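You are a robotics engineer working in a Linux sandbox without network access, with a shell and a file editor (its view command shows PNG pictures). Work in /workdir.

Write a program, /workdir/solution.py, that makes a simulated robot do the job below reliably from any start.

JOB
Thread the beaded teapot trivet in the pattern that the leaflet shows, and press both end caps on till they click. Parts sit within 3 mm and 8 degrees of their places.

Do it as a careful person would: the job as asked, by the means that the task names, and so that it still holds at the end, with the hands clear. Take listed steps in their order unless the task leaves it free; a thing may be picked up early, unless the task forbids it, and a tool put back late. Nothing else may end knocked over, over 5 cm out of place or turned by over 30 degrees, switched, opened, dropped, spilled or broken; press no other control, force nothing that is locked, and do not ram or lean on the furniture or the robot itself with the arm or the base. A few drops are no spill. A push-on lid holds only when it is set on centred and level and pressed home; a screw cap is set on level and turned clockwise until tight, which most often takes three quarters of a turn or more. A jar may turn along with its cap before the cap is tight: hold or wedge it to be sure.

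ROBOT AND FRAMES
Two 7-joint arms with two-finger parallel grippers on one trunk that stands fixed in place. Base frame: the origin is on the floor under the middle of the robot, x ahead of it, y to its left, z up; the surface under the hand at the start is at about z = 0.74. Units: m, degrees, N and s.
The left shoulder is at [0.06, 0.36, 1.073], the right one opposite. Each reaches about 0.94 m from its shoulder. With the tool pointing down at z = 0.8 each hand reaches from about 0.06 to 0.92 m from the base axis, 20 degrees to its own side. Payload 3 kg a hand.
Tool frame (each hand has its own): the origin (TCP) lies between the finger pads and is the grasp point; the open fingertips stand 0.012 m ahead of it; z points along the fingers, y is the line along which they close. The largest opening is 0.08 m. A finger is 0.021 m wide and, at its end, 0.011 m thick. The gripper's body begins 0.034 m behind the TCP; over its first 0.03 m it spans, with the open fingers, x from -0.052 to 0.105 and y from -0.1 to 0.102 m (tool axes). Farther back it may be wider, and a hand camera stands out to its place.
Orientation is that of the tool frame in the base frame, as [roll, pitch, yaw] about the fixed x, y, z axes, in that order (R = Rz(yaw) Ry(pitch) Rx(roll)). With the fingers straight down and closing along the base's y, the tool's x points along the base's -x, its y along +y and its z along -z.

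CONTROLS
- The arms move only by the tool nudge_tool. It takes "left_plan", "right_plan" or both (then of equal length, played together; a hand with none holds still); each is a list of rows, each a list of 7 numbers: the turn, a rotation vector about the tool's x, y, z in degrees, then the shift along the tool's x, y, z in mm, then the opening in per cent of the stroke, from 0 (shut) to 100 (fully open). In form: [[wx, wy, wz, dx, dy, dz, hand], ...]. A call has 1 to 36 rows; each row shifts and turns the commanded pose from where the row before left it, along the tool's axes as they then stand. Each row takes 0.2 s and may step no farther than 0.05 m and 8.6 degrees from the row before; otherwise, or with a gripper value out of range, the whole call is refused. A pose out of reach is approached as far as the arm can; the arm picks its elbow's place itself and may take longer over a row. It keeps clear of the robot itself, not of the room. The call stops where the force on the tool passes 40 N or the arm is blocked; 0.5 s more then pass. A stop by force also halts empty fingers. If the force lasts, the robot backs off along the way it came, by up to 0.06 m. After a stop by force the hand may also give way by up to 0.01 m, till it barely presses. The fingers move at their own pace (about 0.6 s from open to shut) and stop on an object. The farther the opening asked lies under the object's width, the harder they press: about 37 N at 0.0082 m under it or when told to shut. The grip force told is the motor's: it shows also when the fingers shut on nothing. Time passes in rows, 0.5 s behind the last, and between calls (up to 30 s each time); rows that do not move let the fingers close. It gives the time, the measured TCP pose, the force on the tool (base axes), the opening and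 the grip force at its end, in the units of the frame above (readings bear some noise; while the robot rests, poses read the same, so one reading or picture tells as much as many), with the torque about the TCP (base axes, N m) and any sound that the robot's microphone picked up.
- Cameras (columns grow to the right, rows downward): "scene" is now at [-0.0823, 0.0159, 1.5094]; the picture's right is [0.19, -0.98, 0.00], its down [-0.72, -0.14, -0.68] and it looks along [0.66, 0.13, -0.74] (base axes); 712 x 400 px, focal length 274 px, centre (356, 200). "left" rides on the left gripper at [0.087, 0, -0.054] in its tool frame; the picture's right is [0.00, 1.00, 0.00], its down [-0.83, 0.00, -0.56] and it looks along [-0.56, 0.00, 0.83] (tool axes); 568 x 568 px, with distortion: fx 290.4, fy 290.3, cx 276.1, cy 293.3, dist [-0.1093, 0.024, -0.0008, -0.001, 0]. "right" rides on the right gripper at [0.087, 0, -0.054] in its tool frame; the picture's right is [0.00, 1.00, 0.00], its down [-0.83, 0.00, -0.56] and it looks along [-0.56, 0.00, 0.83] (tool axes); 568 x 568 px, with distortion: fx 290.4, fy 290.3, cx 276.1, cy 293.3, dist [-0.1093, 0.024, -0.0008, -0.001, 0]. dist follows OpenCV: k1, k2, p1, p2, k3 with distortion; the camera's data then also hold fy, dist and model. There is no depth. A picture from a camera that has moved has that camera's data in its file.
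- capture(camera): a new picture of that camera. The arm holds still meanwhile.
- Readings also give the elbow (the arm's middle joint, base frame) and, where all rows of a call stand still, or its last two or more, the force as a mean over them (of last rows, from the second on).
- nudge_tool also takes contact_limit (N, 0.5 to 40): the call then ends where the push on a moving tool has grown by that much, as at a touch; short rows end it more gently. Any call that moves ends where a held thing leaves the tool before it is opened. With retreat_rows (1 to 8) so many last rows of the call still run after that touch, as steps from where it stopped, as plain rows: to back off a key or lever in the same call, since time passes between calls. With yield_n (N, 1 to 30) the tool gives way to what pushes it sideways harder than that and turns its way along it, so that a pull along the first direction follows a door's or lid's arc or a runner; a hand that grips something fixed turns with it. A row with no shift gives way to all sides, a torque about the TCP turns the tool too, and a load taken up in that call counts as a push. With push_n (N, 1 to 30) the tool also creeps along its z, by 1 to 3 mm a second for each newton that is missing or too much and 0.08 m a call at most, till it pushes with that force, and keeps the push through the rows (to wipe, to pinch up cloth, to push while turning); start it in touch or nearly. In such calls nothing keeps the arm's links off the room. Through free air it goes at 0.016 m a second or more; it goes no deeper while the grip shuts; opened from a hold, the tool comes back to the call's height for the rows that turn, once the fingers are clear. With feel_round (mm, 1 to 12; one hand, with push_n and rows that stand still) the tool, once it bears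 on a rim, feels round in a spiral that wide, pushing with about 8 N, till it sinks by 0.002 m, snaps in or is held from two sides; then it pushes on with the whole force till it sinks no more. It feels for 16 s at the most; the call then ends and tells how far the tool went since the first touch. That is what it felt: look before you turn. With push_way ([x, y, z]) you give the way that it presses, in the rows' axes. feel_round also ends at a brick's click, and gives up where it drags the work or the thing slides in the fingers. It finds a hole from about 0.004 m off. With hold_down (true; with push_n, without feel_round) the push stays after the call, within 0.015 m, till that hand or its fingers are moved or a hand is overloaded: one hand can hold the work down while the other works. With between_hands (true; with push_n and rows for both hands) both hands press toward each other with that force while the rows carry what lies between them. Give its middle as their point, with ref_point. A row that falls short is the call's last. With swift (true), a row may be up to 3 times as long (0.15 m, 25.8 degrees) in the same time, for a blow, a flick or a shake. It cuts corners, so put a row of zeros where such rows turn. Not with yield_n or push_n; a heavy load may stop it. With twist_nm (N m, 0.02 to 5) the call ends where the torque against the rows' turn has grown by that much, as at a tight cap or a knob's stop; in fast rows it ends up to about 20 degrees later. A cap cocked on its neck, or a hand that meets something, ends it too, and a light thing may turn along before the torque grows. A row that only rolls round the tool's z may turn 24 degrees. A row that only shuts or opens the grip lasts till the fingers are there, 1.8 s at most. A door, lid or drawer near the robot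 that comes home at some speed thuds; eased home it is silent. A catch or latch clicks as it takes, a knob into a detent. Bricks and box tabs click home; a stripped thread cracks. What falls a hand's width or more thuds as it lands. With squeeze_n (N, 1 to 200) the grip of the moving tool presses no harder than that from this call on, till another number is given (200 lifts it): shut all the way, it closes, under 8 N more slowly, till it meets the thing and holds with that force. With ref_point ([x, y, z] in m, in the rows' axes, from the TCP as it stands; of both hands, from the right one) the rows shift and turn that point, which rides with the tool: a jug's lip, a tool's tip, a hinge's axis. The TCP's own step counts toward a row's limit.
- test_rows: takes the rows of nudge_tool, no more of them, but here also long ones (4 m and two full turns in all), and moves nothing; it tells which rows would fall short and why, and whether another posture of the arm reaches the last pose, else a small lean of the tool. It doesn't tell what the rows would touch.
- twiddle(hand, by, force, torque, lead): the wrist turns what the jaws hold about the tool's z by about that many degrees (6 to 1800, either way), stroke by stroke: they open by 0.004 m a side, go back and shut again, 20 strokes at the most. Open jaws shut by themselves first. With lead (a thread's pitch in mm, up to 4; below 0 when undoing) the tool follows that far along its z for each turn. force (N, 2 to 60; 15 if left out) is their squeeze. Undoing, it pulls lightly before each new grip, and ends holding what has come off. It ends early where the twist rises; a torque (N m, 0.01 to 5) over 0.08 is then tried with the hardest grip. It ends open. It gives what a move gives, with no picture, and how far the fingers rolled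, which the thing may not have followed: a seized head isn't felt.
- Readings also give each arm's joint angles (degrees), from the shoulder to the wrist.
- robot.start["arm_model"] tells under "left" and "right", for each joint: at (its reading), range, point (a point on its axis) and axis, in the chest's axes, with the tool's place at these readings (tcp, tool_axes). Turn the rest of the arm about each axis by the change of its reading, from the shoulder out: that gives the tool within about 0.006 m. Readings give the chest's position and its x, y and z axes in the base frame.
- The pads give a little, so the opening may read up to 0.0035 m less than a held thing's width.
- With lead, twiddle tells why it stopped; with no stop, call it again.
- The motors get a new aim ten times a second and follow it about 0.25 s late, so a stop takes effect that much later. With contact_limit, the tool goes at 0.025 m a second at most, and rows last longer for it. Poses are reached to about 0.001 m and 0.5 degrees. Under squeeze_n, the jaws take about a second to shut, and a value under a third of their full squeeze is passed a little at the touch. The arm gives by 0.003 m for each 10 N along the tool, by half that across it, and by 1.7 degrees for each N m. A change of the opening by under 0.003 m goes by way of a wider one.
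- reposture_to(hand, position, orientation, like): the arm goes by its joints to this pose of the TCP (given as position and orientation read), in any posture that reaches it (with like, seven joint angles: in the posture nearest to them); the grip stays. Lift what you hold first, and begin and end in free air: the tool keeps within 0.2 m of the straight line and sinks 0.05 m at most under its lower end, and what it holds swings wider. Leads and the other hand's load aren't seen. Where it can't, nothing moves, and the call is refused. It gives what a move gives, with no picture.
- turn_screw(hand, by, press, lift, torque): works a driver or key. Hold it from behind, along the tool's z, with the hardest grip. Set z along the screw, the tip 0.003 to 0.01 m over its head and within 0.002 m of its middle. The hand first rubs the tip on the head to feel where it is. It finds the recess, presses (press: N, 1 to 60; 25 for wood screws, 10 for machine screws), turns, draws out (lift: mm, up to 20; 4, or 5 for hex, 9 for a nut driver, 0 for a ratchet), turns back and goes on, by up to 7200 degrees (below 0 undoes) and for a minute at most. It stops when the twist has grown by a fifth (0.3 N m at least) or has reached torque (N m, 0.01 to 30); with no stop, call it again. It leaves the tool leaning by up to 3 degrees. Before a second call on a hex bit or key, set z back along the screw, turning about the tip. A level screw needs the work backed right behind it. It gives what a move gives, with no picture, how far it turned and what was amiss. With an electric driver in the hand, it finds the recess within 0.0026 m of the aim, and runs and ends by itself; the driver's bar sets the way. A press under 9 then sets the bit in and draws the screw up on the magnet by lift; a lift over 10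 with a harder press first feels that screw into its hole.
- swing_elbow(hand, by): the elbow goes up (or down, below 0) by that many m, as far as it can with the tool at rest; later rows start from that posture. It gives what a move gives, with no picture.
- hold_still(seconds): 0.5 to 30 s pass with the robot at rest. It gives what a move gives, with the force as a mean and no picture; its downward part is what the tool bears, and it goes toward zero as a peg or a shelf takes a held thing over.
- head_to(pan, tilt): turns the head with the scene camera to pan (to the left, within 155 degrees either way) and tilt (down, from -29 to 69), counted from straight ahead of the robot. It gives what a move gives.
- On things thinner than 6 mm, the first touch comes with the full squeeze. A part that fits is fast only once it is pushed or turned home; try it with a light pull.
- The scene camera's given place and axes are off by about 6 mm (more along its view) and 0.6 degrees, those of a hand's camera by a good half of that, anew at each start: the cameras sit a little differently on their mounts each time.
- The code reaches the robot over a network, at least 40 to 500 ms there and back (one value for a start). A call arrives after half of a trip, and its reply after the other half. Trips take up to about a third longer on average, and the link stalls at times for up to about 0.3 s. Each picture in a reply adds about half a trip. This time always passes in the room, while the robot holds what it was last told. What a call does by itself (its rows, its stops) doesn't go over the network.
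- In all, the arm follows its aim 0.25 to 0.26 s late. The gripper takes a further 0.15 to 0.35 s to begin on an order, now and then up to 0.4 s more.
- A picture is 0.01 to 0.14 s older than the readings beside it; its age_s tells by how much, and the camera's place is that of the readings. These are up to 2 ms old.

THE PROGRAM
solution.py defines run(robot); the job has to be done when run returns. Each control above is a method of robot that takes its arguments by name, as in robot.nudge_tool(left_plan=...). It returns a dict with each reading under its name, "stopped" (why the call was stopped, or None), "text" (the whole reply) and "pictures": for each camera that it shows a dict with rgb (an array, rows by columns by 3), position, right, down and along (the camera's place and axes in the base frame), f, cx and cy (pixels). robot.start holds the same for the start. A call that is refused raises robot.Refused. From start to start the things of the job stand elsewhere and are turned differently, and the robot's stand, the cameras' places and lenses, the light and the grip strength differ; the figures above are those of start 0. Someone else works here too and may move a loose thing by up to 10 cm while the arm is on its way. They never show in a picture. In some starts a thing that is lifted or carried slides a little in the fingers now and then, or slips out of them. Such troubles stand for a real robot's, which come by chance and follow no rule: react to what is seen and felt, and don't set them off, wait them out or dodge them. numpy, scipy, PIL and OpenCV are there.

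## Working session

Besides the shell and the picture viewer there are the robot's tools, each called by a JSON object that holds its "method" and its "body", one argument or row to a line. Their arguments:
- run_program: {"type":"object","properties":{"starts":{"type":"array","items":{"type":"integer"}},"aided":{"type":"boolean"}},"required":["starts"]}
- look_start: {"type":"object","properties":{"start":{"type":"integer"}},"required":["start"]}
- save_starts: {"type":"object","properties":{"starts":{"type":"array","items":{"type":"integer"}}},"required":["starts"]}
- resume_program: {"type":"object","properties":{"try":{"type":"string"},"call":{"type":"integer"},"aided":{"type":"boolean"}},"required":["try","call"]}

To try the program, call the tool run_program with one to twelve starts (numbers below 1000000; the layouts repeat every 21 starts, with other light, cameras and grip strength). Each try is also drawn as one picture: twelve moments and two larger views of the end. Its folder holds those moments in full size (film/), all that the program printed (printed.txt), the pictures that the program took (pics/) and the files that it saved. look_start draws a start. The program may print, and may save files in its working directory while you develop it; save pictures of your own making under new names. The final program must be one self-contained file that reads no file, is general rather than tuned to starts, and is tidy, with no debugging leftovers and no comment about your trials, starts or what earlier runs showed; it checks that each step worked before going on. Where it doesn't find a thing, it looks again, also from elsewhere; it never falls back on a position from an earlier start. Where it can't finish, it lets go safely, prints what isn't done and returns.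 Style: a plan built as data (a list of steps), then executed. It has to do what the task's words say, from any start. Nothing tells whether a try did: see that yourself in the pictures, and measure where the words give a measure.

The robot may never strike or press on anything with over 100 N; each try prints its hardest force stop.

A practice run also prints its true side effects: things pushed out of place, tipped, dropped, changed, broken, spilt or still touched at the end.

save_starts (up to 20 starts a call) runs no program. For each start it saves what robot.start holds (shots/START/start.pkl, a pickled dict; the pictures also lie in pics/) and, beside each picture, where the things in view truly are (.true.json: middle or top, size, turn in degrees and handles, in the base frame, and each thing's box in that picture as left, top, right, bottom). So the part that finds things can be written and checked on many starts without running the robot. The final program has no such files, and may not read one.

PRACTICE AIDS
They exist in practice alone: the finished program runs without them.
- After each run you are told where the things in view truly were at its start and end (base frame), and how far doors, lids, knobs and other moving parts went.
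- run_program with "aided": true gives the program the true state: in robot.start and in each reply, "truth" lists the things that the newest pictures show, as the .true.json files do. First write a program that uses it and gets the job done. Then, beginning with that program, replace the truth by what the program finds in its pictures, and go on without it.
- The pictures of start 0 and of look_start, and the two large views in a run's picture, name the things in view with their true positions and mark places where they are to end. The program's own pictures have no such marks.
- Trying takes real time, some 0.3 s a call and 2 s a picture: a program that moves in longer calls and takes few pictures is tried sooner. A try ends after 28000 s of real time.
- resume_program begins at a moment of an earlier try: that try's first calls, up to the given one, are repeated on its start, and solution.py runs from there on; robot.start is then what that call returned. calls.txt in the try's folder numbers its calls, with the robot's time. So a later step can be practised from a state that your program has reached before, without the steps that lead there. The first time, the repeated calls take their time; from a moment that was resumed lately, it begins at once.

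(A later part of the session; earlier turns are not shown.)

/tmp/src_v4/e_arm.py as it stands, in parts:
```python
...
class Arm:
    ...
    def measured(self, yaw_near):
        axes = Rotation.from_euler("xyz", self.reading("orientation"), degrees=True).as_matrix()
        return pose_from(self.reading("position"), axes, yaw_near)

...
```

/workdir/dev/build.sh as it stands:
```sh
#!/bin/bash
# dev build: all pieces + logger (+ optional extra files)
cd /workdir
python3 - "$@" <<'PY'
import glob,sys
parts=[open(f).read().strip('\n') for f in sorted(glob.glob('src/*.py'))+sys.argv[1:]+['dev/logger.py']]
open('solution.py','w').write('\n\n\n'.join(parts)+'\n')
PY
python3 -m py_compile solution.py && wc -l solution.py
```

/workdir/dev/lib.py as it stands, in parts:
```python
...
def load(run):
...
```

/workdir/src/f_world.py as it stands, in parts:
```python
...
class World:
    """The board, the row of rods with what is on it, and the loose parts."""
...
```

{"method": "run_program", "body": {
  "starts": [6,27,48,24]
}}

```text
start 6: the program ran to its end; ended at 626 s after 224 calls; force stops 0; side effects: none; picture: runs/029_start6/film.png
truly, at the start (base frame, m): large red bead middle [0.909, 0.18, 0.752], turned 41.0 degrees; large cream bead middle [0.588, -0.219, 0.763], turned 115.0 degrees; large cream bead middle [0.742, -0.13, 0.763], turned -2.0 degrees; large red bead middle [0.612, 0.443, 0.763], turned 20.0 degrees; large black bead middle [0.731, 0.179, 0.763], turned -7.0 degrees; large green bead middle [0.669, 0.482, 0.763], turned -38.0 degrees; large green bead middle [0.827, 0.004, 0.763], turned 160.0 degrees; large black bead middle [0.514, 0.1, 0.763], turned -52.0 degrees; large black bead middle [0.726, 0.432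, 0.763], turned -3.0 degrees; large green bead middle [0.519, 0.324, 0.763], turned 86.0 degrees; large green bead middle [0.748, 0.283, 0.763], turned -39.0 degrees; large black bead middle [0.574, 0.347, 0.763], turned 47.0 degrees; large red bead middle [0.521, -0.024, 0.763], turned -27.0 degrees; large cream bead middle [0.523, 0.396, 0.763], turned -27.0 degrees; large cream bead middle [0.747, 0.353, 0.763], turned -52.0 degrees; large red bead middle [0.747, 0.029, 0.763], turned -91.0 degrees
truly, at the end (base frame, m): large red bead middle [0.775, 0.089, 0.763], turned 4.0 degrees; large cream bead middle [0.588, -0.219, 0.763], turned 115.0 degrees; large cream bead middle [0.742, -0.13, 0.763], turned -2.0 degrees; large red bead middle [0.612, 0.443, 0.763], turned 20.0 degrees; large black bead middle [0.731, 0.179, 0.763], turned -7.0 degrees; large green bead middle [0.669, 0.482, 0.763], turned -38.0 degrees; large green bead middle [0.73, -0.015, 0.763], turned -170.0 degrees; large black bead middle [0.514, 0.1, 0.763], turned -51.0 degrees; large green bead middle [0.519, 0.324, 0.763], turned 86.0 degrees; large green bead middle [0.748, 0.283, 0.763], turned -39.0 degrees; large black bead middle [0.574, 0.347, 0.763], turned 47.0 degrees; large red bead middle [0.521, -0.024, 0.763], turned -27.0 degrees; large cream bead middle [0.523, 0.396, 0.763], turned -27.0 degrees; large red bead middle [0.747, 0.029, 0.763], turned -91.0 degrees; thin pale bar middle [0.685, 0.433, 0.757], turned -120.0 degrees; thick dark bar middle [0.791, 0.405, 0.76], turned 90.0 degrees
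The trivet is threaded and both end caps are on.
calls 224 pics 59 real s 513 cpu 83

start 27: the program ran to its end; ended at 632 s after 216 calls; force stops 0; side effects: none; picture: runs/029_start27/film.png
truly, at the start (base frame, m): large red bead middle [0.909, 0.18, 0.752], turned 41.0 degrees; large cream bead middle [0.588, -0.219, 0.763], turned 115.0 degrees; large cream bead middle [0.742, -0.13, 0.763], turned -2.0 degrees; large red bead middle [0.612, 0.443, 0.763], turned 20.0 degrees; large black bead middle [0.731, 0.179, 0.763], turned -7.0 degrees; large green bead middle [0.669, 0.482, 0.763], turned -38.0 degrees; large green bead middle [0.827, 0.004, 0.763], turned 160.0 degrees; large black bead middle [0.514, 0.1, 0.763], turned -52.0 degrees; large black bead middle [0.726, 0.432, 0.763], turned -3.0 degrees; large green bead middle [0.519, 0.324, 0.763], turned 86.0 degrees; large green bead middle [0.748, 0.283, 0.763], turned -39.0 degrees; large black bead middle [0.574, 0.347, 0.763], turned 47.0 degrees; large red bead middle [0.521, -0.024, 0.763], turned -27.0 degrees; large cream bead middle [0.523, 0.396, 0.763], turned -27.0 degrees; large cream bead middle [0.747, 0.353, 0.763], turned -52.0 degrees; large red bead middle [0.747, 0.029, 0.763], turned -91.0 degrees
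truly, at the end (base frame, m): large red bead middle [0.774, 0.089, 0.763], turned 0.0 degrees; large cream bead middle [0.588, -0.219, 0.763], turned 115.0 degrees; large cream bead middle [0.742, -0.13, 0.763], turned -2.0 degrees; large red bead middle [0.612, 0.443, 0.763], turned 20.0 degrees; large black bead middle [0.731, 0.179, 0.763], turned -7.0 degrees; large green bead middle [0.669, 0.482, 0.763], turned -38.0 degrees; large green bead middle [0.73, -0.015, 0.763], turned -169.0 degrees; large black bead middle [0.514, 0.1, 0.763], turned -52.0 degrees; large black bead middle [0.726, 0.432, 0.763], turned -3.0 degrees; large green bead middle [0.519, 0.324, 0.763], turned 86.0 degrees; large green bead middle [0.748, 0.283, 0.763], turned -39.0 degrees; large black bead middle [0.574, 0.347, 0.763], turned 47.0 degrees; large red bead middle [0.521, -0.024, 0.763], turned -27.0 degrees; large cream bead middle [0.523, 0.396, 0.763], turned -27.0 degrees; large cream bead middle [0.747, 0.353, 0.763], turned -52.0 degrees; large red bead middle [0.747, 0.029, 0.763], turned -91.0 degrees
The trivet is threaded and both end caps are on.
calls 216 pics 46 real s 558 cpu 116

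start 48: the program ran to its end; ended at 734 s after 257 calls; force stops 0; side effects: none; picture: runs/029_start48/film.png
truly, at the start (base frame, m): large red bead middle [0.909, 0.18, 0.752], turned 41.0 degrees; large cream bead middle [0.588, -0.219, 0.763], turned 115.0 degrees; large cream bead middle [0.742, -0.13, 0.763], turned -2.0 degrees; large red bead middle [0.612, 0.443, 0.763], turned 20.0 degrees; large black bead middle [0.731, 0.179, 0.763], turned -7.0 degrees; large green bead middle [0.669, 0.482, 0.763], turned -38.0 degrees; large green bead middle [0.827, 0.004, 0.763], turned 160.0 degrees; large black bead middle [0.514, 0.1, 0.763], turned -52.0 degrees; large black bead middle [0.726, 0.432, 0.763], turned -3.0 degrees; large green bead middle [0.519, 0.324, 0.763], turned 86.0 degrees; large green bead middle [0.748, 0.283, 0.763], turned -39.0 degrees; large black bead middle [0.574, 0.347, 0.763], turned 47.0 degrees; large red bead middle [0.521, -0.024, 0.763], turned -27.0 degrees; large cream bead middle [0.523, 0.396, 0.763], turned -27.0 degrees; large cream bead middle [0.747, 0.353, 0.763], turned -52.0 degrees; large red bead middle [0.747, 0.029, 0.763], turned -91.0 degrees
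truly, at the end (base frame, m): large cream bead middle [0.588, -0.219, 0.763], turned 115.0 degrees; large cream bead middle [0.742, -0.13, 0.763], turned -2.0 degrees; large red bead middle [0.612, 0.443, 0.763], turned 20.0 degrees; large green bead middle [0.669, 0.482, 0.763], turned -38.0 degrees; large green bead middle [0.731, -0.014, 0.763], turned -167.0 degrees; large black bead middle [0.514, 0.1, 0.763], turned -52.0 degrees; large black bead middle [0.726, 0.432, 0.763], turned -3.0 degrees; large green bead middle [0.519, 0.324, 0.763], turned 86.0 degrees; large black bead middle [0.574, 0.347, 0.763], turned 47.0 degrees; large red bead middle [0.521, -0.024, 0.763], turned -27.0 degrees; large cream bead middle [0.523, 0.396, 0.763], turned -27.0 degrees; large red bead middle [0.747, 0.029, 0.763], turned -91.0 degrees; thin pale bar middle [0.789, 0.333, 0.757], turned 90.0 degrees; thick dark bar middle [0.655, 0.345, 0.76], turned 90.0 degrees; wooden end cap middle [0.575, 0.49, 0.762], turned 135.0 degrees; blue napkin middle [0.632, -0.467, 0.754]
The trivet is threaded and both end caps are on.
calls 257 pics 60 real s 780 cpu 222

start 24: the program ran to its end; ended at 335 s after 125 calls; force stops 0; side effects: none; picture: runs/029_start24/film.png
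truly, at the start (base frame, m): large red bead middle [0.656, -0.187, 0.763], turned 65.0 degrees; large cream bead middle [0.679, -0.323, 0.763], turned 42.0 degrees; large cream bead middle [0.749, -0.234, 0.763], turned 28.0 degrees; large red bead middle [0.787, 0.206, 0.763], turned -103.0 degrees; large black bead middle [0.839, -0.214, 0.763], turned 75.0 degrees; large green bead middle [0.665, 0.329, 0.763], turned 107.0 degrees; large green bead middle [0.65, -0.27, 0.763], turned 21.0 degrees; large black bead middle [0.531, -0.27, 0.763], turned -180.0 degrees; large black bead middle [0.562, 0.315, 0.763], turned -16.0 degrees; large green bead middle [0.715, 0.301, 0.763], turned -52.0 degrees; large green bead middle [0.659, 0.38, 0.763], turned -89.0 degrees; large black bead middle [0.786, 0.11, 0.763], turned 12.0 degrees; large red bead middle [0.764, -0.28, 0.763], turned -106.0 degrees; large cream bead middle [0.512, 0.278, 0.763], turned -116.0 degrees; large cream bead middle [0.698, 0.094, 0.763], turned -30.0 degrees; large red bead middle [0.536, -0.196, 0.763], turned 150.0 degrees
truly, at the end (base frame, m): large red bead middle [0.656, -0.187, 0.763], turned 65.0 degrees; large cream bead middle [0.679, -0.323, 0.763], turned 42.0 degrees; large cream bead middle [0.749, -0.234, 0.763], turned 28.0 degrees; large red bead middle [0.787, 0.206, 0.763], turned -103.0 degrees; large black bead middle [0.7, -0.27, 0.763], turned 85.0 degrees; large green bead middle [0.665, 0.329, 0.763], turned 107.0 degrees; large green bead middle [0.65, -0.27, 0.763], turned 21.0 degrees; large black bead middle [0.531, -0.27, 0.763], turned -180.0 degrees; large black bead middle [0.562, 0.315, 0.763], turned -16.0 degrees; large green bead middle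 [0.715, 0.301, 0.763], turned -52.0 degrees; large green bead middle [0.659, 0.38, 0.763], turned -89.0 degrees; large black bead middle [0.786, 0.11, 0.763], turned 12.0 degrees; large red bead middle [0.764, -0.28, 0.763], turned -106.0 degrees; large cream bead middle [0.512, 0.278, 0.763], turned -116.0 degrees; large cream bead middle [0.731, 0.092, 0.763], turned -22.0 degrees; large red bead middle [0.536, -0.196, 0.763], turned 150.0 degrees
The trivet is threaded and both end caps are on.
calls 125 pics 29 real s 305 cpu 57
```

```bash
cd /workdir && for r in 029_start6 029_start27 029_start48 029_start24; do echo == $r; grep -E "^\S+ (pick|TROUBLE|search|rake|raked|push|pushed|inspected|tipped) " runs/$r/notes.txt | cut -c1-130 | sed 's/stopped in row \([0-9]*\).*got/stop\1/'; tac runs/$r/notes.txt | sed '/WORLD/q' | grep -E "cap|bar" | cut -c1-100; done
```

```text
== 029_start6
[32] search end cap
[71] inspected end cap [0.8819 0.086  0.7497] [ 0.9477 -0.2221 -0.229 ] 103.23820472512602 2.0553911877014683
[89] inspected red bead [0.9089 0.1802 0.7524] [-0.4348  0.4647  0.7713] 39.526904100715925 4.996964969756004
[94] pick red bead [0.909  0.1803 0.7523] left [  0.9017   0.1831   0.7626 -19.8583 -24.3357  -0.7379] 0.038400000000000004 2.58 0
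[108] pick green bead [0.8267 0.0046 0.7625] left [  0.8248   0.0045   0.7683   1.3866 -21.8914   0.3461] 0.038400000000000004 0.2
[121] pick thick dark bar [0.8218 0.2513 0.7594] left [  0.8218   0.2513   0.7654 -77.5317   0.       0.    ] 0.034000004373066196
[135] pick thin pale bar [0.5724 0.2222 0.7568] left [   0.5324    0.1771    0.769  -131.6192   36.        0.    ] 0.0340000168410
[138] rake end cap [0.8817 0.0864 0.7501] [0.8857 0.0485 0.749 ] [0.8857 0.3392 0.749 ] [   0.7836    0.0396    0.8392 -175.      
[143] raked [-0.0015  0.2886 -0.0006] None [0.2, 0.0, -0.2]
[150] search end cap
[208] inspected end cap [0.9103 0.257  0.7504] [0. 0. 1.] 0.0 1.9514537733050021
[212] pick end cap [0.9101 0.2569 0.75  ] left [  0.9102   0.2573   0.763   -0.2033 -22.5238  -1.5828] 0.0337 2.81 0.06 err [ 0.21
[221]     end cap [0.7779 0.2323 0.7616] 1.87 
[221]     thin pale bar [0.6848 0.4332 0.7565] 3.0 [-0.5022 -0.8648  0.0004]
[221]     thick dark bar [0.7907 0.4054 0.7592] 3.0 [ 0.0006  1.     -0.0014]
[221]     end cap [0.8374 0.3983 0.76  ] 6.6 
== 029_start27
[32] search red bead
[45] inspected red bead [0.9095 0.1804 0.7528] [-0.4358  0.462   0.7724] 39.42583093005989 2.891302940256625
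[45] search end cap
[62] inspected end cap [0.8829 0.086  0.7498] [ 0.9477 -0.2221 -0.229 ] 103.23820472512602 1.882784376856962
[66] pick red bead [0.9097 0.1803 0.7526] left [  0.9018   0.1833   0.7629 -17.167  -25.1288  -2.3447] 0.038400000000000004 2.6 0.
[80] pick green bead [0.8271 0.0046 0.763 ] left [  0.8257   0.0046   0.7678  -1.2678 -20.9274   0.2092] 0.038400000000000004 0.37
[93] pick thick dark bar [0.8222 0.2513 0.7598] left [  0.8222   0.2513   0.7658 -77.6811   0.       0.    ] 0.034000000343007174 
[107] pick thin pale bar [0.5729 0.2223 0.7569] left [   0.5328    0.1773    0.7692 -131.7771   36.        0.    ] 0.0339999937253
[110] rake end cap [0.8829 0.086  0.7496] [0.8869 0.0482 0.749 ] [0.8869 0.339  0.749 ] [   0.7845    0.0392    0.8393 -175.      
[115] raked [-0.0023  0.2899  0.0013] None [0.4, 0.5, 0.1]
[123] search end cap
[157] inspected end cap [0.8806 0.3583 0.7502] [-0.9004  0.316   0.299 ] 72.60244928702582 3.343597440632208
[164] pick end cap [0.8806 0.3583 0.7502] left [   0.8759    0.3583    0.7576 -179.9154   17.61      0.2716] 0.0337 1.05 0.06 err 
[185] inspected end cap [0.5952 0.4053 0.7625] [ 0.8658 -0.0773 -0.4943] 119.62579918705806 4.354721796368878
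[189] pick end cap [0.5952 0.4053 0.7624] left [   0.5965    0.4059    0.7678 -160.0599  -14.6699    0.8734] 0.0337 0.0 0.06 err [
[198] search end cap
[213]     end cap [0.5815 0.4934 0.7625] 3.75 
[213]     thin pale bar [0.8036 0.2676 0.7569] 3.0 [0.0098 1.     0.0015]
[213]     thick dark bar [0.6544 0.3588 0.76  ] 3.0 [ 0.0049 -1.      0.0006]
[213]     end cap [0.8382 0.3984 0.7602] 5.43 
== 029_start48
[32] search end cap
[71] inspected end cap [0.882  0.0848 0.7496] [ 0.9208 -0.2979 -0.2517] 104.57615887208073 1.2012620325375063
[88] inspected red bead [0.9088 0.1791 0.753 ] [-0.4397  0.4832  0.7571] 40.78915938390524 4.003188177511473
[93] pick red bead [0.9089 0.1793 0.7529] left [  0.9021   0.1819   0.7637 -20.3802 -24.4429  -0.4831] 0.038400000000000004 2.22 0
[107] pick green bead [0.8262 0.0039 0.7631] right [  0.8252   0.0033   0.7681  27.3775 -22.316    0.1462] 0.038400000000000004 0.
[121] pick thick dark bar [0.8219 0.2504 0.7598] left [  0.8219   0.2504   0.7658 -77.6247   0.       0.    ] 0.03400000016151655 
[135] pick thin pale bar [0.5724 0.2211 0.7569] left [   0.5323    0.176     0.7691 -131.6898   36.        0.    ] 0.0339999808775
[138] rake end cap [0.8819 0.0846 0.7499] [0.8859 0.0468 0.749 ] [0.8859 0.3391 0.749 ] [   0.7849    0.038     0.839  -175.      
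[143] raked [-0.0029  0.2947  0.0012] None [-0.7, -0.5, 0.2]
[168] inspected end cap [0.9006 0.2041 0.7497] [ 0.8024 -0.504  -0.3197] 108.64276750126871 3.5145022854512367
[173] pick end cap [0.9005 0.2041 0.7497] left [  0.8982   0.2026   0.7631 -54.6984 -23.8598  12.5071] 0.0337 1.97 0.06 err [-0.80
[197] inspected end cap [0.5959 0.4027 0.762 ] [ 0.7055 -0.7045 -0.077 ] 94.41614626428957 4.432614997139033
[201] pick end cap [0.596  0.4027 0.762 ] left [  0.596    0.4027   0.7675 -80.       0.       0.    ] 0.0337 0.0 0.06 err [ 1.161
[224] inspected end cap [0.5994 0.3977 0.7622] [ 0.6165 -0.6213 -0.4837] 118.92515291698793 4.32975888830738
[230] pick end cap [0.5993 0.3977 0.7623] left [   0.6006    0.3973    0.7677 -196.1382  -14.0349   -0.4836] 0.026699999999999998 
[239] search end cap
[254]     end cap [0.5743 0.4888 0.7617] 2.4 
[254]     thin pale bar [0.7873 0.3319 0.7571] 3.0 [ 0.0056 -1.     -0.0062]
[254]     thick dark bar [0.6544 0.3442 0.76  ] 3.0 [-0.0021 -1.     -0.0004]
[254]     end cap [0.8376 0.3976 0.7597] 5.06 
== 029_start24
[32] tipped thick dark bar 0.6776524 [ 0.869 -0.033  0.762] [ 0.0495 -0.9988  0.    ]
[36] pick cream bead [0.6976 0.0935 0.763 ] left [   0.6995    0.0944    0.7675 -155.0073   -7.6987   -0.1395] 0.03840000000000000
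[50] pick thin pale bar [ 0.7805 -0.0901  0.7572] right [ 0.7805 -0.0901  0.7662 58.2804  0.      0.    ] 0.03399990510337357 0.0 
[63] pick black bead [ 0.839  -0.2139  0.7632] right [ 0.839  -0.2139  0.7662 20.      0.      0.    ] 0.038400000000000004 0.57 0
[76] pick thin pale bar [ 0.7598 -0.119   0.7575] right [  0.7598  -0.1793   0.7697 -89.9565  36.       0.    ] 0.0339998854826939
[79] rake thick dark bar [ 0.876 -0.033  0.752] [0.88  0.07  0.749] [ 0.88  -0.284  0.749] [  0.7605   0.07     0.8165 180.      1
[86] raked [ 0.0006 -0.3515  0.0011] None [-0.8, 0.3, -0.4]
[94] search thick dark bar
[114] pick thick dark bar [ 0.8802 -0.3663  0.7485] right [  0.8791  -0.4213   0.7613  90.2613   0.     -13.    ] 0.03399994341946
[123]     thick dark bar [ 0.8195 -0.2851  0.7603] 3.0 [-0.0025 -1.     -0.0031]
[123]     thin pale bar [ 0.7615 -0.1029  0.7577] 3.0 [ 0.0043 -1.      0.0032]
[123]     end cap [0.527  0.0379 0.7607] 4.12 
[123]     end cap [ 0.5997 -0.1139  0.7602] 6.4 
```

```bash
cd /workdir && awk -F'[][]' '$2>=305 && $2<=330' runs/025_start22/notes.txt | cut -c1-170 | grep -v "^ " | head -30; sed -n 312,326p runs/025_start22/calls.txt | cut -c1-120; ls dev/x
```

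```text
[307] frame [ 0.7061  0.1556 -0.0748] 84 1.0 2.119951565574053e-05
[307] refit [ 0.7061  0.1556 -0.0748]
[307] seat 7 [ 0.8018 -0.3896 -2.293 ] 0.86 0.9333333333333333 0.5963049006246172
[310] pick thin pale bar [0.6463 0.3151 0.7564] left [  0.6463   0.2951   0.7653 -90.054    0.       0.    ] 0.034 0.0 0.06 err [ 0.3003 -0.8353 -2.4819]
[313] gap 0.0185
[313] path 12 0.0 [816 838 860 870 880 880 880 880 880 874 896 918]
[315] held bar [20.6511  0.      8.6675] [-0.5324  0.0514 -0.6316] 4 0.31361713095713467 [-0.0029 -1.      0.004 ]
[317] held bar [20.1187  0.0514  8.0359] [ 0.116   0.0201 -0.1151] 4 0.24680044731473358 [-0.0042 -1.      0.002 ]
[319] thread 8 40.0 None [0.7, 0.1, -0.3]
[323] frame [ 0.7062  0.1555 -0.0675] 84 0.7619047619047619 6.224459694105514e-05
[323] refit [ 0.7062  0.1555 -0.0675]
[323] bar ends [np.float64(0.0002227962335674942), np.float64(0.011267851910165773)]
[325] frame [0.7059 0.1555 0.1012] 84 0.7738095238095238 4.344505726978842e-05
[325] refit [0.7059 0.1555 0.1012]
[325] bar ends [np.float64(0.0014480493877249783), np.float64(0.011012536089926967)]
[327] frame [ 0.7064  0.1549 -0.256 ] 84 0.7738095238095238 9.641429164767724e-05
[327] refit [ 0.7064  0.1549 -0.256 ]
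[327] bar ends [np.float64(0.0009715990418087213), np.float64(0.011223538270716106)]
[327] TROUBLE the thin pale bar is not in its place [  0.6948   0.1746   0.935  -60.       0.       0.    ]
312 808.7 s nudge_tool
313 810.2 s nudge_tool
314 814.5 s nudge_tool
315 814.8 s capture
316 817.1 s nudge_tool
317 817.3 s capture
318 818.7 s nudge_tool
319 823.2 s nudge_tool
320 824.7 s nudge_tool
321 826.9 s nudge_tool
322 829.6 s nudge_tool
323 829.8 s capture
324 832.5 s nudge_tool
325 832.7 s capture
326 836.0 s nudge_tool
droptest.py
only_room.py
replay.py
```

```bash
cd /workdir && cat dev/x/replay.py | head -30; cat > dev/x/resume.py <<'EOF'
import json as _json, re as _re, pickle as _pk
_CFG = _json.load(open('/workdir/dev/x/resume.json'))
def make_plan(job, _plan=make_plan):
    run = '/workdir/runs/' + _CFG['run']
    W = _pk.load(open(run + '/world.pkl', 'rb'))
    job.world = World(W['board']); job.world.frame = W['frame']; job.world.done = _CFG['done']
    for l in open(run + '/notes.txt'):
        m = _re.match(r'\[\d+\] mount (\w+) \[(.*?)\]', l)
        if m: job.arms[m.group(1) == 'right'].mount = np.array(m.group(2).split(), float) / 1000
    job.arm = job.arms[_CFG['arm']]
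    for a in job.arms: a.pose = a.measured(-45 * a.side)
    job.offered = _CFG.get('offered')
    return [s for s in _plan(job)[3:] if _CFG['done'] <= s[2][0] <= _CFG['last']]
_Arm_init = Arm.__init__
def _init(self, robot, name):
    first = _pk.load(open('/workdir/runs/' + _CFG['run'] + '/log.pkl', 'rb'))['start']
    for k in first: robot.start.setdefault(k, first[k])
    _Arm_init(self, robot, name)
Arm.__init__ = _init
EOF
echo '{"run":"025_start22","done":8,"last":8,"offered":8,"arm":0}' > dev/x/resume.json; dev/build.sh dev/x/resume.py
```

```text
SQ, DZ, H = 200, 3.0, "right"
def run(robot):
    def go(rows, **kw):
        r = robot.nudge_tool(**{H + '_plan': rows}, **kw)
        print(r['time'], r[H + '_position'], r[H + '_finger_gap'], r[H + '_gripper_force'], r['stopped'], [l for l in r['text'].split('\n') if 'heard' in l])
        return r
    if DZ: go([[0, 0, 0, 0, 0, DZ, 48]])
    go([[0, 0, 0, 0, 0, 0, 0]] * 2, squeeze_n=SQ)
    go([[0, 0, 0, -0.14 * d, 0, -d, 0] for d in (11.4,) * 7 + (6, 2.4, 0.7)])
    go([[0, 0, 0, -0.14 * d, 0, -d, 0] for d in (27, 27, 15, 6, 1.8)])
    go([[0, 0, 0, 20.5 * d, -5 * d, -2.9 * d, 0] for d in (0.6, 0.3, 0.1)])
    go([[0, 0, 0, -20.5 * d, 5 * d, 2.9 * d, 0] for d in (0.6, 0.3, 0.1)])
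    for _ in range(3):
        r = robot.hold_still(seconds=1)
        pic = robot.capture(camera='scene')
        print(r[H + '_finger_gap'], [t['centre'] + [t.get('tilt')] for t in pic['truth'] if t.get('tilt', 0) > 5 and 'bead' in t['name']])
2263 solution.py
```

{"method": "resume_program", "body": {
  "try": "025_start22",
  "call": 321
}}

```text
start 22: the program ran to its end; ended at 1091 s after 125 calls; force stops 0; side effects: none; picture: runs/030_start22/film.png
truly, at the start (base frame, m): large red bead middle [0.781, -0.02, 0.763], turned 13.0 degrees; large cream bead middle [0.557, -0.092, 0.763], turned -4.0 degrees; large cream bead middle [0.689, 0.006, 0.763], turned 106.0 degrees; large red bead middle [0.657, 0.475, 0.763], turned 93.0 degrees; large black bead middle [0.702, -0.053, 0.763], turned -63.0 degrees; large green bead middle [0.731, 0.357, 0.763], turned 81.0 degrees; large green bead middle [0.562, -0.202, 0.763], turned -157.0 degrees; large black bead middle [0.647, 0.08, 0.763], turned 21.0 degrees; large black bead middle [0.615, 0.189, 0.763], turned 117.0 degrees; large green bead middle [0.605, 0.514, 0.763], turned -118.0 degrees; large green bead middle [0.599, 0.307, 0.763], turned 116.0 degrees; large black bead middle [0.721, 0.508, 0.763], turned -28.0 degrees; large red bead middle [0.682, -0.204, 0.763], turned -149.0 degrees; large cream bead middle [0.888, 0.354, 0.763], turned -176.0 degrees; large cream bead middle [0.753, 0.424, 0.763], turned -12.0 degrees; large red bead middle [0.775, -0.107, 0.763], turned 124.0 degrees
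truly, at the end (base frame, m): large red bead middle [0.704, 0.21, 0.779], turned 30.0 degrees; large cream bead middle [0.557, -0.092, 0.763], turned -4.0 degrees; large cream bead middle [0.704, 0.173, 0.779], turned 136.0 degrees; large red bead middle [0.744, 0.464, 0.763], turned 93.0 degrees; large black bead middle [0.702, -0.053, 0.763], turned -63.0 degrees; large green bead middle [0.731, 0.357, 0.763], turned 81.0 degrees; large green bead middle [0.562, -0.202, 0.763], turned -157.0 degrees; large black bead middle [0.629, 0.075, 0.763], turned 12.0 degrees; large black bead middle [0.615, 0.189, 0.763], turned 117.0 degrees; large green bead middle [0.605, 0.514, 0.763], turned -118.0 degrees; large green bead middle [0.598, 0.307, 0.763], turned 116.0 degrees; large black bead middle [0.721, 0.508, 0.763], turned -28.0 degrees; large red bead middle [0.682, -0.204, 0.763], turned -149.0 degrees; large cream bead middle [0.705, 0.138, 0.779], turned -170.0 degrees; large cream bead middle [0.753, 0.424, 0.763], turned -12.0 degrees; large red bead middle [0.775, -0.107, 0.763], turned 124.0 degrees
T 8 the thin pale bar is not in its place
T 8 no thin pale bar is to be found
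Not done: could not put the thin pale bar on all rods (part 9 of 20), nor any later step: no thin pale bar is to be found.
calls 125 pics 54 real s 251 cpu 36
```

```bash
cd /workdir && cat > dev/x/offcentre.py <<'EOF'
_bar_grips = bar_grips
def bar_grips(site, bar, may_lean):
    poses, costs = _bar_grips(site, bar, may_lean)
    if not may_lean:
        off = np.abs((poses[:, :3] - bar.centre) @ bar.axes[:, 0])
        poses[:, :3] += 0.35 * ((poses[:, :3] - bar.centre) @ bar.axes[:, 0])[:, None] * bar.axes[:, 0]
        costs = costs + np.where(off > 0.01, -1.0, 1.0)
    return poses, costs
EOF
dev/build.sh dev/x/offcentre.py
```

```text
2252 solution.py
```

{"method": "run_program", "body": {
  "starts": [22,24,27,31,26,30]
}}

```text
start 22: the program ran to its end; ended at 1428 s after 577 calls; force stops 0; side effects: none; picture: runs/031_start22/film.png
truly, at the start (base frame, m): large red bead middle [0.781, -0.02, 0.763], turned 13.0 degrees; large cream bead middle [0.557, -0.092, 0.763], turned -4.0 degrees; large cream bead middle [0.689, 0.006, 0.763], turned 106.0 degrees; large red bead middle [0.657, 0.475, 0.763], turned 93.0 degrees; large black bead middle [0.702, -0.053, 0.763], turned -63.0 degrees; large green bead middle [0.731, 0.357, 0.763], turned 81.0 degrees; large green bead middle [0.562, -0.202, 0.763], turned -157.0 degrees; large black bead middle [0.647, 0.08, 0.763], turned 21.0 degrees; large black bead middle [0.615, 0.189, 0.763], turned 117.0 degrees; large green bead middle [0.605, 0.514, 0.763], turned -118.0 degrees; large green bead middle [0.599, 0.307, 0.763], turned 116.0 degrees; large black bead middle [0.721, 0.508, 0.763], turned -28.0 degrees; large red bead middle [0.682, -0.204, 0.763], turned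 -149.0 degrees; large cream bead middle [0.888, 0.354, 0.763], turned -176.0 degrees; large cream bead middle [0.753, 0.424, 0.763], turned -12.0 degrees; large red bead middle [0.775, -0.107, 0.763], turned 124.0 degrees
truly, at the end (base frame, m): large red bead middle [0.706, 0.209, 0.779], turned 47.0 degrees; large cream bead middle [0.705, 0.137, 0.854], turned -7.0 degrees; large cream bead middle [0.705, 0.172, 0.779], turned 136.0 degrees; large red bead middle [0.706, 0.101, 0.779], turned 95.0 degrees; large black bead middle [0.705, 0.209, 0.833], turned -4.0 degrees; large green bead middle [0.705, 0.137, 0.833], turned -49.0 degrees; large green bead middle [0.705, 0.174, 0.833], turned -149.0 degrees; large black bead middle [0.706, 0.209, 0.801], turned 42.0 degrees; large black bead middle [0.705, 0.101, 0.801], turned 52.0 degrees; large green bead middle [0.704, 0.137, 0.801], turned -112.0 degrees; large green bead middle [0.705, 0.173, 0.801], turned 165.0 degrees; large black bead middle [0.705, 0.1, 0.833], turned -29.0 degrees; large red bead middle [0.705, 0.208, 0.854], turned -149.0 degrees; large cream bead middle [0.705, 0.173, 0.854], turned 132.0 degrees; large cream bead middle [0.706, 0.137, 0.779], turned -12.0 degrees; large red bead middle [0.704, 0.101, 0.854], turned 128.0 degrees
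T 11 the green bead slipped out
The trivet is threaded and both end caps are on.
calls 577 pics 122 real s 1372 cpu 152

start 24: the program ran to its end; ended at 1072 s after 469 calls; force stops 0; side effects: none; picture: runs/031_start24/film.png
truly, at the start (base frame, m): large red bead middle [0.656, -0.187, 0.763], turned 65.0 degrees; large cream bead middle [0.679, -0.323, 0.763], turned 42.0 degrees; large cream bead middle [0.749, -0.234, 0.763], turned 28.0 degrees; large red bead middle [0.787, 0.206, 0.763], turned -103.0 degrees; large black bead middle [0.839, -0.214, 0.763], turned 75.0 degrees; large green bead middle [0.665, 0.329, 0.763], turned 107.0 degrees; large green bead middle [0.65, -0.27, 0.763], turned 21.0 degrees; large black bead middle [0.531, -0.27, 0.763], turned -180.0 degrees; large black bead middle [0.562, 0.315, 0.763], turned -16.0 degrees; large green bead middle [0.715, 0.301, 0.763], turned -52.0 degrees; large green bead middle [0.659, 0.38, 0.763], turned -89.0 degrees; large black bead middle [0.786, 0.11, 0.763], turned 12.0 degrees; large red bead middle [0.764, -0.28, 0.763], turned -106.0 degrees; large cream bead middle [0.512, 0.278, 0.763], turned -116.0 degrees; large cream bead middle [0.698, 0.094, 0.763], turned -30.0 degrees; large red bead middle [0.536, -0.196, 0.763], turned 150.0 degrees
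truly, at the end (base frame, m): large red bead middle [0.655, 0.058, 0.779], turned 78.0 degrees; large cream bead middle [0.655, -0.014, 0.854], turned 42.0 degrees; large cream bead middle [0.656, 0.022, 0.779], turned 27.0 degrees; large red bead middle [0.654, 0.059, 0.854], turned -104.0 degrees; large black bead middle [0.655, 0.059, 0.833], turned 115.0 degrees; large green bead middle [0.654, -0.013, 0.801], turned 105.0 degrees; large green bead middle [0.656, 0.023, 0.833], turned 61.0 degrees; large black bead middle [0.654, -0.049, 0.833], turned 151.0 degrees; large black bead middle [0.655, -0.05, 0.801], turned -16.0 degrees; large green bead middle [0.655, 0.023, 0.801], turned -52.0 degrees; large green bead middle [0.655, -0.014, 0.833], turned -89.0 degrees; large black bead middle [0.656, 0.059, 0.801], turned 12.0 degrees; large red bead middle [0.654, -0.05, 0.854], turned -106.0 degrees; large cream bead middle [0.655, 0.023, 0.854], turned -116.0 degrees; large cream bead middle [0.656, -0.014, 0.779], turned 8.0 degrees; large red bead middle [0.655, -0.05, 0.779], turned 150.0 degrees
The trivet is threaded and both end caps are on.
calls 469 pics 103 real s 1117 cpu 93

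start 27: the program ran to its end; ended at 1872 s after 704 calls; force stops 0; side effects: none; picture: runs/031_start27/film.png
truly, at the start (base frame, m): large red bead middle [0.909, 0.18, 0.752], turned 41.0 degrees; large cream bead middle [0.588, -0.219, 0.763], turned 115.0 degrees; large cream bead middle [0.742, -0.13, 0.763], turned -2.0 degrees; large red bead middle [0.612, 0.443, 0.763], turned 20.0 degrees; large black bead middle [0.731, 0.179, 0.763], turned -7.0 degrees; large green bead middle [0.669, 0.482, 0.763], turned -38.0 degrees; large green bead middle [0.827, 0.004, 0.763], turned 160.0 degrees; large black bead middle [0.514, 0.1, 0.763], turned -52.0 degrees; large black bead middle [0.726, 0.432, 0.763], turned -3.0 degrees; large green bead middle [0.519, 0.324, 0.763], turned 86.0 degrees; large green bead middle [0.748, 0.283, 0.763], turned -39.0 degrees; large black bead middle [0.574, 0.347, 0.763], turned 47.0 degrees; large red bead middle [0.521, -0.024, 0.763], turned -27.0 degrees; large cream bead middle [0.523, 0.396, 0.763], turned -27.0 degrees; large cream bead middle [0.747, 0.353, 0.763], turned -52.0 degrees; large red bead middle [0.747, 0.029, 0.763], turned -91.0 degrees
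truly, at the end (base frame, m): large red bead middle [0.656, 0.101, 0.779], turned 28.0 degrees; large cream bead middle [0.655, 0.173, 0.854], turned 113.0 degrees; large cream bead middle [0.656, 0.137, 0.854], turned -1.0 degrees; large red bead middle [0.655, 0.209, 0.854], turned -30.0 degrees; large black bead middle [0.656, 0.101, 0.833], turned 113.0 degrees; large green bead middle [0.656, 0.137, 0.833], turned -38.0 degrees; large green bead middle [0.655, 0.137, 0.801], turned -164.0 degrees; large black bead middle [0.655, 0.208, 0.801], turned -45.0 degrees; large black bead middle [0.656, 0.208, 0.833], turned -3.0 degrees; large green bead middle [0.656, 0.172, 0.833], turned 86.0 degrees; large green bead middle [0.655, 0.173, 0.801], turned -38.0 degrees; large black bead middle [0.655, 0.101, 0.801], turned 27.0 degrees; large red bead middle [0.656, 0.1, 0.854], turned -128.0 degrees; large cream bead middle [0.655, 0.137, 0.779], turned -26.0 degrees; large cream bead middle [0.655, 0.173, 0.779], turned -48.0 degrees; large red bead middle [0.655, 0.208, 0.779], turned -91.0 degrees
T 7 the black bead slipped out
T 13 the red bead slipped out
The trivet is threaded and both end caps are on.
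calls 704 pics 146 real s 1742 cpu 249

start 31: the program ran to its end; ended at 1100 s after 498 calls; force stops 0; side effects: none; picture: runs/031_start31/film.png
truly, at the start (base frame, m): large red bead middle [0.673, 0.04, 0.763], turned -94.0 degrees; large cream bead middle [0.796, -0.004, 0.763], turned 4.0 degrees; large cream bead middle [0.561, 0.146, 0.763], turned 7.0 degrees; large red bead middle [0.779, 0.221, 0.763], turned -110.0 degrees; large black bead middle [0.483, -0.001, 0.763], turned 31.0 degrees; large green bead middle [0.831, 0.295, 0.752], turned 77.0 degrees; large green bead middle [0.685, -0.02, 0.763], turned 85.0 degrees; large black bead middle [0.57, -0.273, 0.763], turned 160.0 degrees; large black bead middle [0.734, 0.219, 0.763], turned 96.0 degrees; large green bead middle [0.532, 0.481, 0.763], turned 135.0 degrees; large green bead middle [0.465, 0.355, 0.763], turned 113.0 degrees; large black bead middle [0.473, 0.432, 0.763], turned -89.0 degrees; large red bead middle [0.543, -0.219, 0.763], turned 121.0 degrees; large cream bead middle [0.711, 0.284, 0.763], turned -20.0 degrees; large cream bead middle [0.765, 0.179, 0.763], turned -171.0 degrees; large red bead middle [0.461, -0.105, 0.763], turned 148.0 degrees
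truly, at the end (base frame, m): large red bead middle [0.605, 0.159, 0.779], turned -4.0 degrees; large cream bead middle [0.605, 0.123, 0.854], turned 2.0 degrees; large cream bead middle [0.605, 0.124, 0.779], turned 3.0 degrees; large red bead middle [0.604, 0.052, 0.854], turned -166.0 degrees; large black bead middle [0.604, 0.16, 0.801], turned 31.0 degrees; large green bead middle [0.605, 0.087, 0.833], turned -131.0 degrees; large green bead middle [0.605, 0.123, 0.801], turned 86.0 degrees; large black bead middle [0.604, 0.052, 0.833], turned 159.0 degrees; large black bead middle [0.605, 0.051, 0.801], turned 135.0 degrees; large green bead middle [0.604, 0.123, 0.833], turned 135.0 degrees; large green bead middle [0.605, 0.088, 0.801], turned 112.0 degrees; large black bead middle [0.604, 0.16, 0.833], turned -89.0 degrees; large red bead middle [0.605, 0.16, 0.854], turned 125.0 degrees; large cream bead middle [0.606, 0.088, 0.854], turned -20.0 degrees; large cream bead middle [0.604, 0.088, 0.779], turned -170.0 degrees; large red bead middle [0.605, 0.052, 0.779], turned 148.0 degrees
T 0 the fingers met something on the way to the end cap
T 18 the left hand did not get there
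T 18 the left hand did not get there
T 18 the left hand did not get there
T 18 the left hand did not get there
T 18 the left hand did not get there
T 18 the left hand did not get there
T 18 the left hand did not get there
T 18 the left hand did not get there
Not done: could not put the end cap on rod 1 (part 19 of 20), nor any later step: the left hand did not get there.
calls 498 pics 98 real s 1136 cpu 135

start 26: the program ran to its end; ended at 1113 s after 509 calls; force stops 0; side effects: none; picture: runs/031_start26/film.png
truly, at the start (base frame, m): large red bead middle [0.814, -0.015, 0.763], turned -112.0 degrees; large cream bead middle [0.722, 0.051, 0.763], turned -137.0 degrees; large cream bead middle [0.753, -0.113, 0.763], turned -161.0 degrees; large red bead middle [0.736, 0.468, 0.763], turned 94.0 degrees; large black bead middle [0.508, -0.02, 0.763], turned -75.0 degrees; large green bead middle [0.608, 0.529, 0.763], turned 92.0 degrees; large green bead middle [0.671, -0.174, 0.763], turned -99.0 degrees; large black bead middle [0.67, -0.125, 0.763], turned -142.0 degrees; large black bead middle [0.526, 0.17, 0.763], turned 31.0 degrees; large green bead middle [0.823, 0.267, 0.763], turned -91.0 degrees; large green bead middle [0.519, 0.512, 0.763], turned -165.0 degrees; large black bead middle [0.535, 0.317, 0.763], turned -111.0 degrees; large red bead middle [0.602, -0.18, 0.763], turned -76.0 degrees; large cream bead middle [0.817, 0.322, 0.763], turned -33.0 degrees; large cream bead middle [0.612, 0.141, 0.763], turned -134.0 degrees; large red bead middle [0.627, -0.103, 0.763], turned -93.0 degrees
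truly, at the end (base frame, m): large red bead middle [0.655, 0.21, 0.779], turned -75.0 degrees; large cream bead middle [0.655, 0.173, 0.779], turned -145.0 degrees; large cream bead middle [0.655, 0.137, 0.854], turned -161.0 degrees; large red bead middle [0.655, 0.21, 0.854], turned 94.0 degrees; large black bead middle [0.656, 0.101, 0.801], turned -74.0 degrees; large green bead middle [0.656, 0.137, 0.801], turned 92.0 degrees; large green bead middle [0.655, 0.138, 0.833], turned -99.0 degrees; large black bead middle [0.655, 0.101, 0.833], turned -142.0 degrees; large black bead middle [0.655, 0.21, 0.801], turned 31.0 degrees; large green bead middle [0.656, 0.173, 0.801], turned -91.0 degrees; large green bead middle [0.655, 0.173, 0.833], turned -165.0 degrees; large black bead middle [0.654, 0.209, 0.833], turned -73.0 degrees; large red bead middle [0.655, 0.101, 0.854], turned -76.0 degrees; large cream bead middle [0.655, 0.173, 0.854], turned -32.0 degrees; large cream bead middle [0.654, 0.137, 0.779], turned -139.0 degrees; large red bead middle [0.655, 0.102, 0.779], turned -103.0 degrees
The trivet is threaded and both end caps are on.
calls 509 pics 111 real s 1097 cpu 100

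start 30: the program ran to its end; ended at 1052 s after 456 calls; force stops 0; side effects: none; picture: runs/031_start30/film.png
truly, at the start (base frame, m): large red bead middle [0.598, -0.161, 0.763], turned 66.0 degrees; large cream bead middle [0.494, -0.217, 0.763], turned 116.0 degrees; large cream bead middle [0.634, 0.007, 0.763], turned -17.0 degrees; large red bead middle [0.552, 0.199, 0.763], turned 5.0 degrees; large black bead middle [0.494, 0.13, 0.763], turned 147.0 degrees; large green bead middle [0.627, 0.446, 0.763], turned -101.0 degrees; large green bead middle [0.624, 0.05, 0.763], turned 84.0 degrees; large black bead middle [0.542, 0.069, 0.763], turned -13.0 degrees; large black bead middle [0.589, 0.308, 0.763], turned 12.0 degrees; large green bead middle [0.461, 0.391, 0.763], turned 25.0 degrees; large green bead middle [0.585, 0.521, 0.763], turned -42.0 degrees; large black bead middle [0.612, 0.262, 0.763], turned -45.0 degrees; large red bead middle [0.805, -0.013, 0.763], turned -22.0 degrees; large cream bead middle [0.519, 0.485, 0.763], turned 116.0 degrees; large cream bead middle [0.562, 0.363, 0.763], turned 6.0 degrees; large red bead middle [0.696, -0.026, 0.763], turned -49.0 degrees
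truly, at the end (base frame, m): large red bead middle [0.605, 0.1, 0.854], turned 67.0 degrees; large cream bead middle [0.606, 0.137, 0.854], turned 116.0 degrees; large cream bead middle [0.606, 0.173, 0.779], turned -16.0 degrees; large red bead middle [0.606, 0.209, 0.779], turned -69.0 degrees; large black bead middle [0.605, 0.1, 0.801], turned -172.0 degrees; large green bead middle [0.606, 0.173, 0.833], turned -105.0 degrees; large green bead middle [0.605, 0.173, 0.801], turned 83.0 degrees; large black bead middle [0.605, 0.101, 0.833], turned -112.0 degrees; large black bead middle [0.605, 0.209, 0.801], turned -11.0 degrees; large green bead middle [0.605, 0.137, 0.801], turned 25.0 degrees; large green bead middle [0.605, 0.136, 0.833], turned -45.0 degrees; large black bead middle [0.606, 0.209, 0.833], turned -46.0 degrees; large red bead middle [0.606, 0.209, 0.854], turned -18.0 degrees; large cream bead middle [0.605, 0.172, 0.854], turned 117.0 degrees; large cream bead middle [0.606, 0.137, 0.779], turned 16.0 degrees; large red bead middle [0.604, 0.101, 0.779], turned -44.0 degrees
The trivet is threaded and both end caps are on.
calls 456 pics 102 real s 1039 cpu 92
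```

```bash
cd /workdir && for r in runs/031_*; do echo == $r; grep -E "^\S+ (bar ends|ease|eased) " $r/notes.txt | sed 's/np.float64//g' | cut -c1-150; done; echo; grep -E "^\S+ (pick|spot|TROUBLE|search|inspected|thread|centred|elbow) " runs/031_start31/notes.txt | grep -E "cap|TROUBLE|spot|centred|elbow" | cut -c1-200 | tail -32
```

```text
== runs/031_start22
[288] bar ends [(-0.0014364805946187336), (0.0005250688219946064)]
[497] bar ends [(-0.0019188944580110956), (-0.0024967798744532617)]
== runs/031_start24
[254] bar ends [(-0.0024032621173596604), (-0.0005545395651017145)]
[386] bar ends [(-0.000541229756772916), (-0.0011177526882304029)]
== runs/031_start26
[271] bar ends [(-0.001188343160608086), (-0.0015813438941274251)]
[429] bar ends [(-0.003008821689003249), (-0.003744641904273504)]
== runs/031_start27
[383] bar ends [(-0.0013917815929964372), (-0.0012246763483009405)]
[622] bar ends [(-0.0007339652861445721), (-0.0008308083810922139)]
== runs/031_start30
[210] bar ends [(-0.0005910409249434953), (-0.0005517670962337007)]
[338] bar ends [(-0.0018328835696431048), (-0.0011872560741694848)]
== runs/031_start31
[283] bar ends [(-0.001959917197375742), (-0.001577503524088297)]
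[464] bar ends [(-0.0024802686528987965), (-0.0027958387190276193)]

[337] spot [  0.4826   0.4281   0.7695 -90.      44.       7.    ] 1.41
[345] elbow left [102.3, 54.3, -88.1, 155.1, 21.5, 27.8, -98.7] [121.1, 10.9, -118.2, 151.3, -56.4, 42.9, -44.1] [-0.236   1.4119  0.8   ]
[347] elbow left [128.6, 10.2, -136.4, 149.7, 11.5, 38.5, -107.5] [128.7, 10.3, -136.4, 149.7, 11.5, 38.4, -107.5] [0.2646 0.5311 1.2   ]
[359] elbow left [148.4, -41.0, -114.1, 110.3, -44.1, 59.1, -36.0] [162.6, -28.1, -132.5, 112.0, -26.2, 51.3, -46.5] [-0.8701  0.5302  0.7   ]
[362] elbow left [149.0, -27.7, -121.4, 118.7, -30.9, 50.4, 10.2] [161.3, -21.0, -135.1, 119.5, -20.0, 47.1, 3.0] [0.1339 0.4694 0.6   ]
[364] elbow right [17.8, -38.4, -30.2, 155.1, -20.8, 61.1, 3.8] [-7.3, -33.7, -6.0, 155.9, -3.8, 57.9, -10.2] [ 0.7 -0.5 -1.2]
[412] elbow left [127.7, 42.2, -142.8, 154.9, 27.0, 63.4, -36.0] [139.7, 37.6, -154.0, 155.6, 18.0, 60.2, -28.5] [-0.6  1.6  0. ]
[414] elbow left [144.1, -38.0, -130.1, 100.5, -34.0, 57.9, -62.9] [152.9, -32.8, -141.4, 101.3, -24.5, 54.6, -68.2] [-1.0223  0.6977  0.3   ]
[426] elbow left [149.0, -39.8, -115.1, 110.8, -43.0, 58.3, -36.1] [158.7, -30.3, -127.9, 112.0, -30.1, 52.5, -43.7] [-0.6629 -0.0668  0.3   ]
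[429] elbow left [147.1, -25.4, -119.0, 118.4, -28.5, 52.1, 9.0] [152.7, -21.7, -125.5, 118.8, -23.0, 50.4, 5.3] [-0.6661  0.1694  0.1611]
[431] elbow left [156.0, -54.0, -127.6, 76.5, -42.7, 70.0, -8.8] [160.3, -49.9, -135.6, 77.3, -35.3, 67.0, -11.8] [-1.1986  0.0038  0.5   ]
[443] elbow left [149.2, -53.6, -106.0, 105.2, -56.5, 68.2, -27.4] [162.9, -33.8, -127.8, 107.6, -32.5, 54.6, -39.9] [-1.3093 -0.2455  0.7   ]
[446] elbow left [145.5, -26.4, -117.2, 118.4, -29.8, 52.5, 9.7] [162.1, -17.7, -135.8, 119.3, -16.2, 48.7, 0.7] [-0.7661 -0.0306  0.8611]
[448] elbow left [140.8, -33.0, -133.2, 105.3, -28.9, 54.5, 11.7] [156.1, -26.7, -151.2, 106.3, -15.9, 51.1, 3.8] [-0.1064 -0.0333  0.9   ]
[462] elbow left [146.3, -48.0, -108.4, 108.9, -51.6, 64.0, -31.3] [162.5, -29.4, -131.3, 111.2, -27.8, 51.9, -44.8] [-1.1376 -0.4309  0.3   ]
[465] elbow left [146.2, -22.8, -118.0, 117.9, -25.1, 53.4, 6.4] [151.1, -19.7, -123.7, 118.2, -20.6, 52.2, 3.4] [-0.6661  0.0694  0.1611]
[468] TROUBLE the left hand did not get there [  0.6655  -0.0178   0.9455 -76.1     -0.2      0.2   ]
[469] elbow left [163.6, -78.7, -91.6, 79.9, -78.8, 90.2, -12.7] [163.6, -78.7, -91.6, 79.9, -78.8, 90.2, -12.7] [0. 0. 0.]
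[472] TROUBLE the left hand did not get there [  0.6655  -0.0178   0.9455 -76.1     -0.2      0.2   ]
[473] elbow left [163.6, -78.7, -91.6, 79.9, -78.8, 90.2, -12.7] [163.6, -78.7, -91.6, 79.9, -78.8, 90.2, -12.7] [0. 0. 0.]
[476] TROUBLE the left hand did not get there [  0.6655  -0.0178   0.9455 -76.1     -0.2      0.2   ]
[477] elbow left [163.6, -78.7, -91.6, 79.9, -78.8, 90.2, -12.7] [163.6, -78.7, -91.6, 79.9, -78.8, 90.2, -12.7] [0. 0. 0.]
[480] TROUBLE the left hand did not get there [  0.6655  -0.0178   0.9455 -76.1     -0.2      0.2   ]
[481] elbow left [163.6, -78.7, -91.6, 79.9, -78.8, 90.2, -12.7] [163.6, -78.7, -91.6, 79.9, -78.8, 90.2, -12.7] [0. 0. 0.]
[484] TROUBLE the left hand did not get there [  0.6655  -0.0178   0.9455 -76.1     -0.2      0.2   ]
[485] elbow left [163.6, -78.7, -91.6, 79.9, -78.8, 90.2, -12.7] [163.6, -78.7, -91.6, 79.9, -78.8, 90.2, -12.7] [0. 0. 0.]
[488] TROUBLE the left hand did not get there [  0.6655  -0.0178   0.9455 -76.1     -0.2      0.2   ]
[489] elbow left [163.6, -78.7, -91.6, 79.9, -78.8, 90.2, -12.7] [163.6, -78.7, -91.6, 79.9, -78.8, 90.2, -12.7] [0. 0. 0.]
[492] TROUBLE the left hand did not get there [  0.6655  -0.0178   0.9455 -76.1     -0.2      0.2   ]
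[493] elbow left [163.6, -78.7, -91.6, 79.9, -78.8, 90.2, -12.7] [163.6, -78.7, -91.6, 79.9, -78.8, 90.2, -12.7] [0. 0. 0.]
[496] TROUBLE the left hand did not get there [  0.6655  -0.0178   0.9455 -76.1     -0.2      0.2   ]
[497] elbow left [163.6, -78.7, -91.6, 79.9, -78.8, 90.2, -12.7] [163.6, -78.7, -91.6, 79.9, -78.8, 90.2, -12.7] [0. 0. 0.]
```

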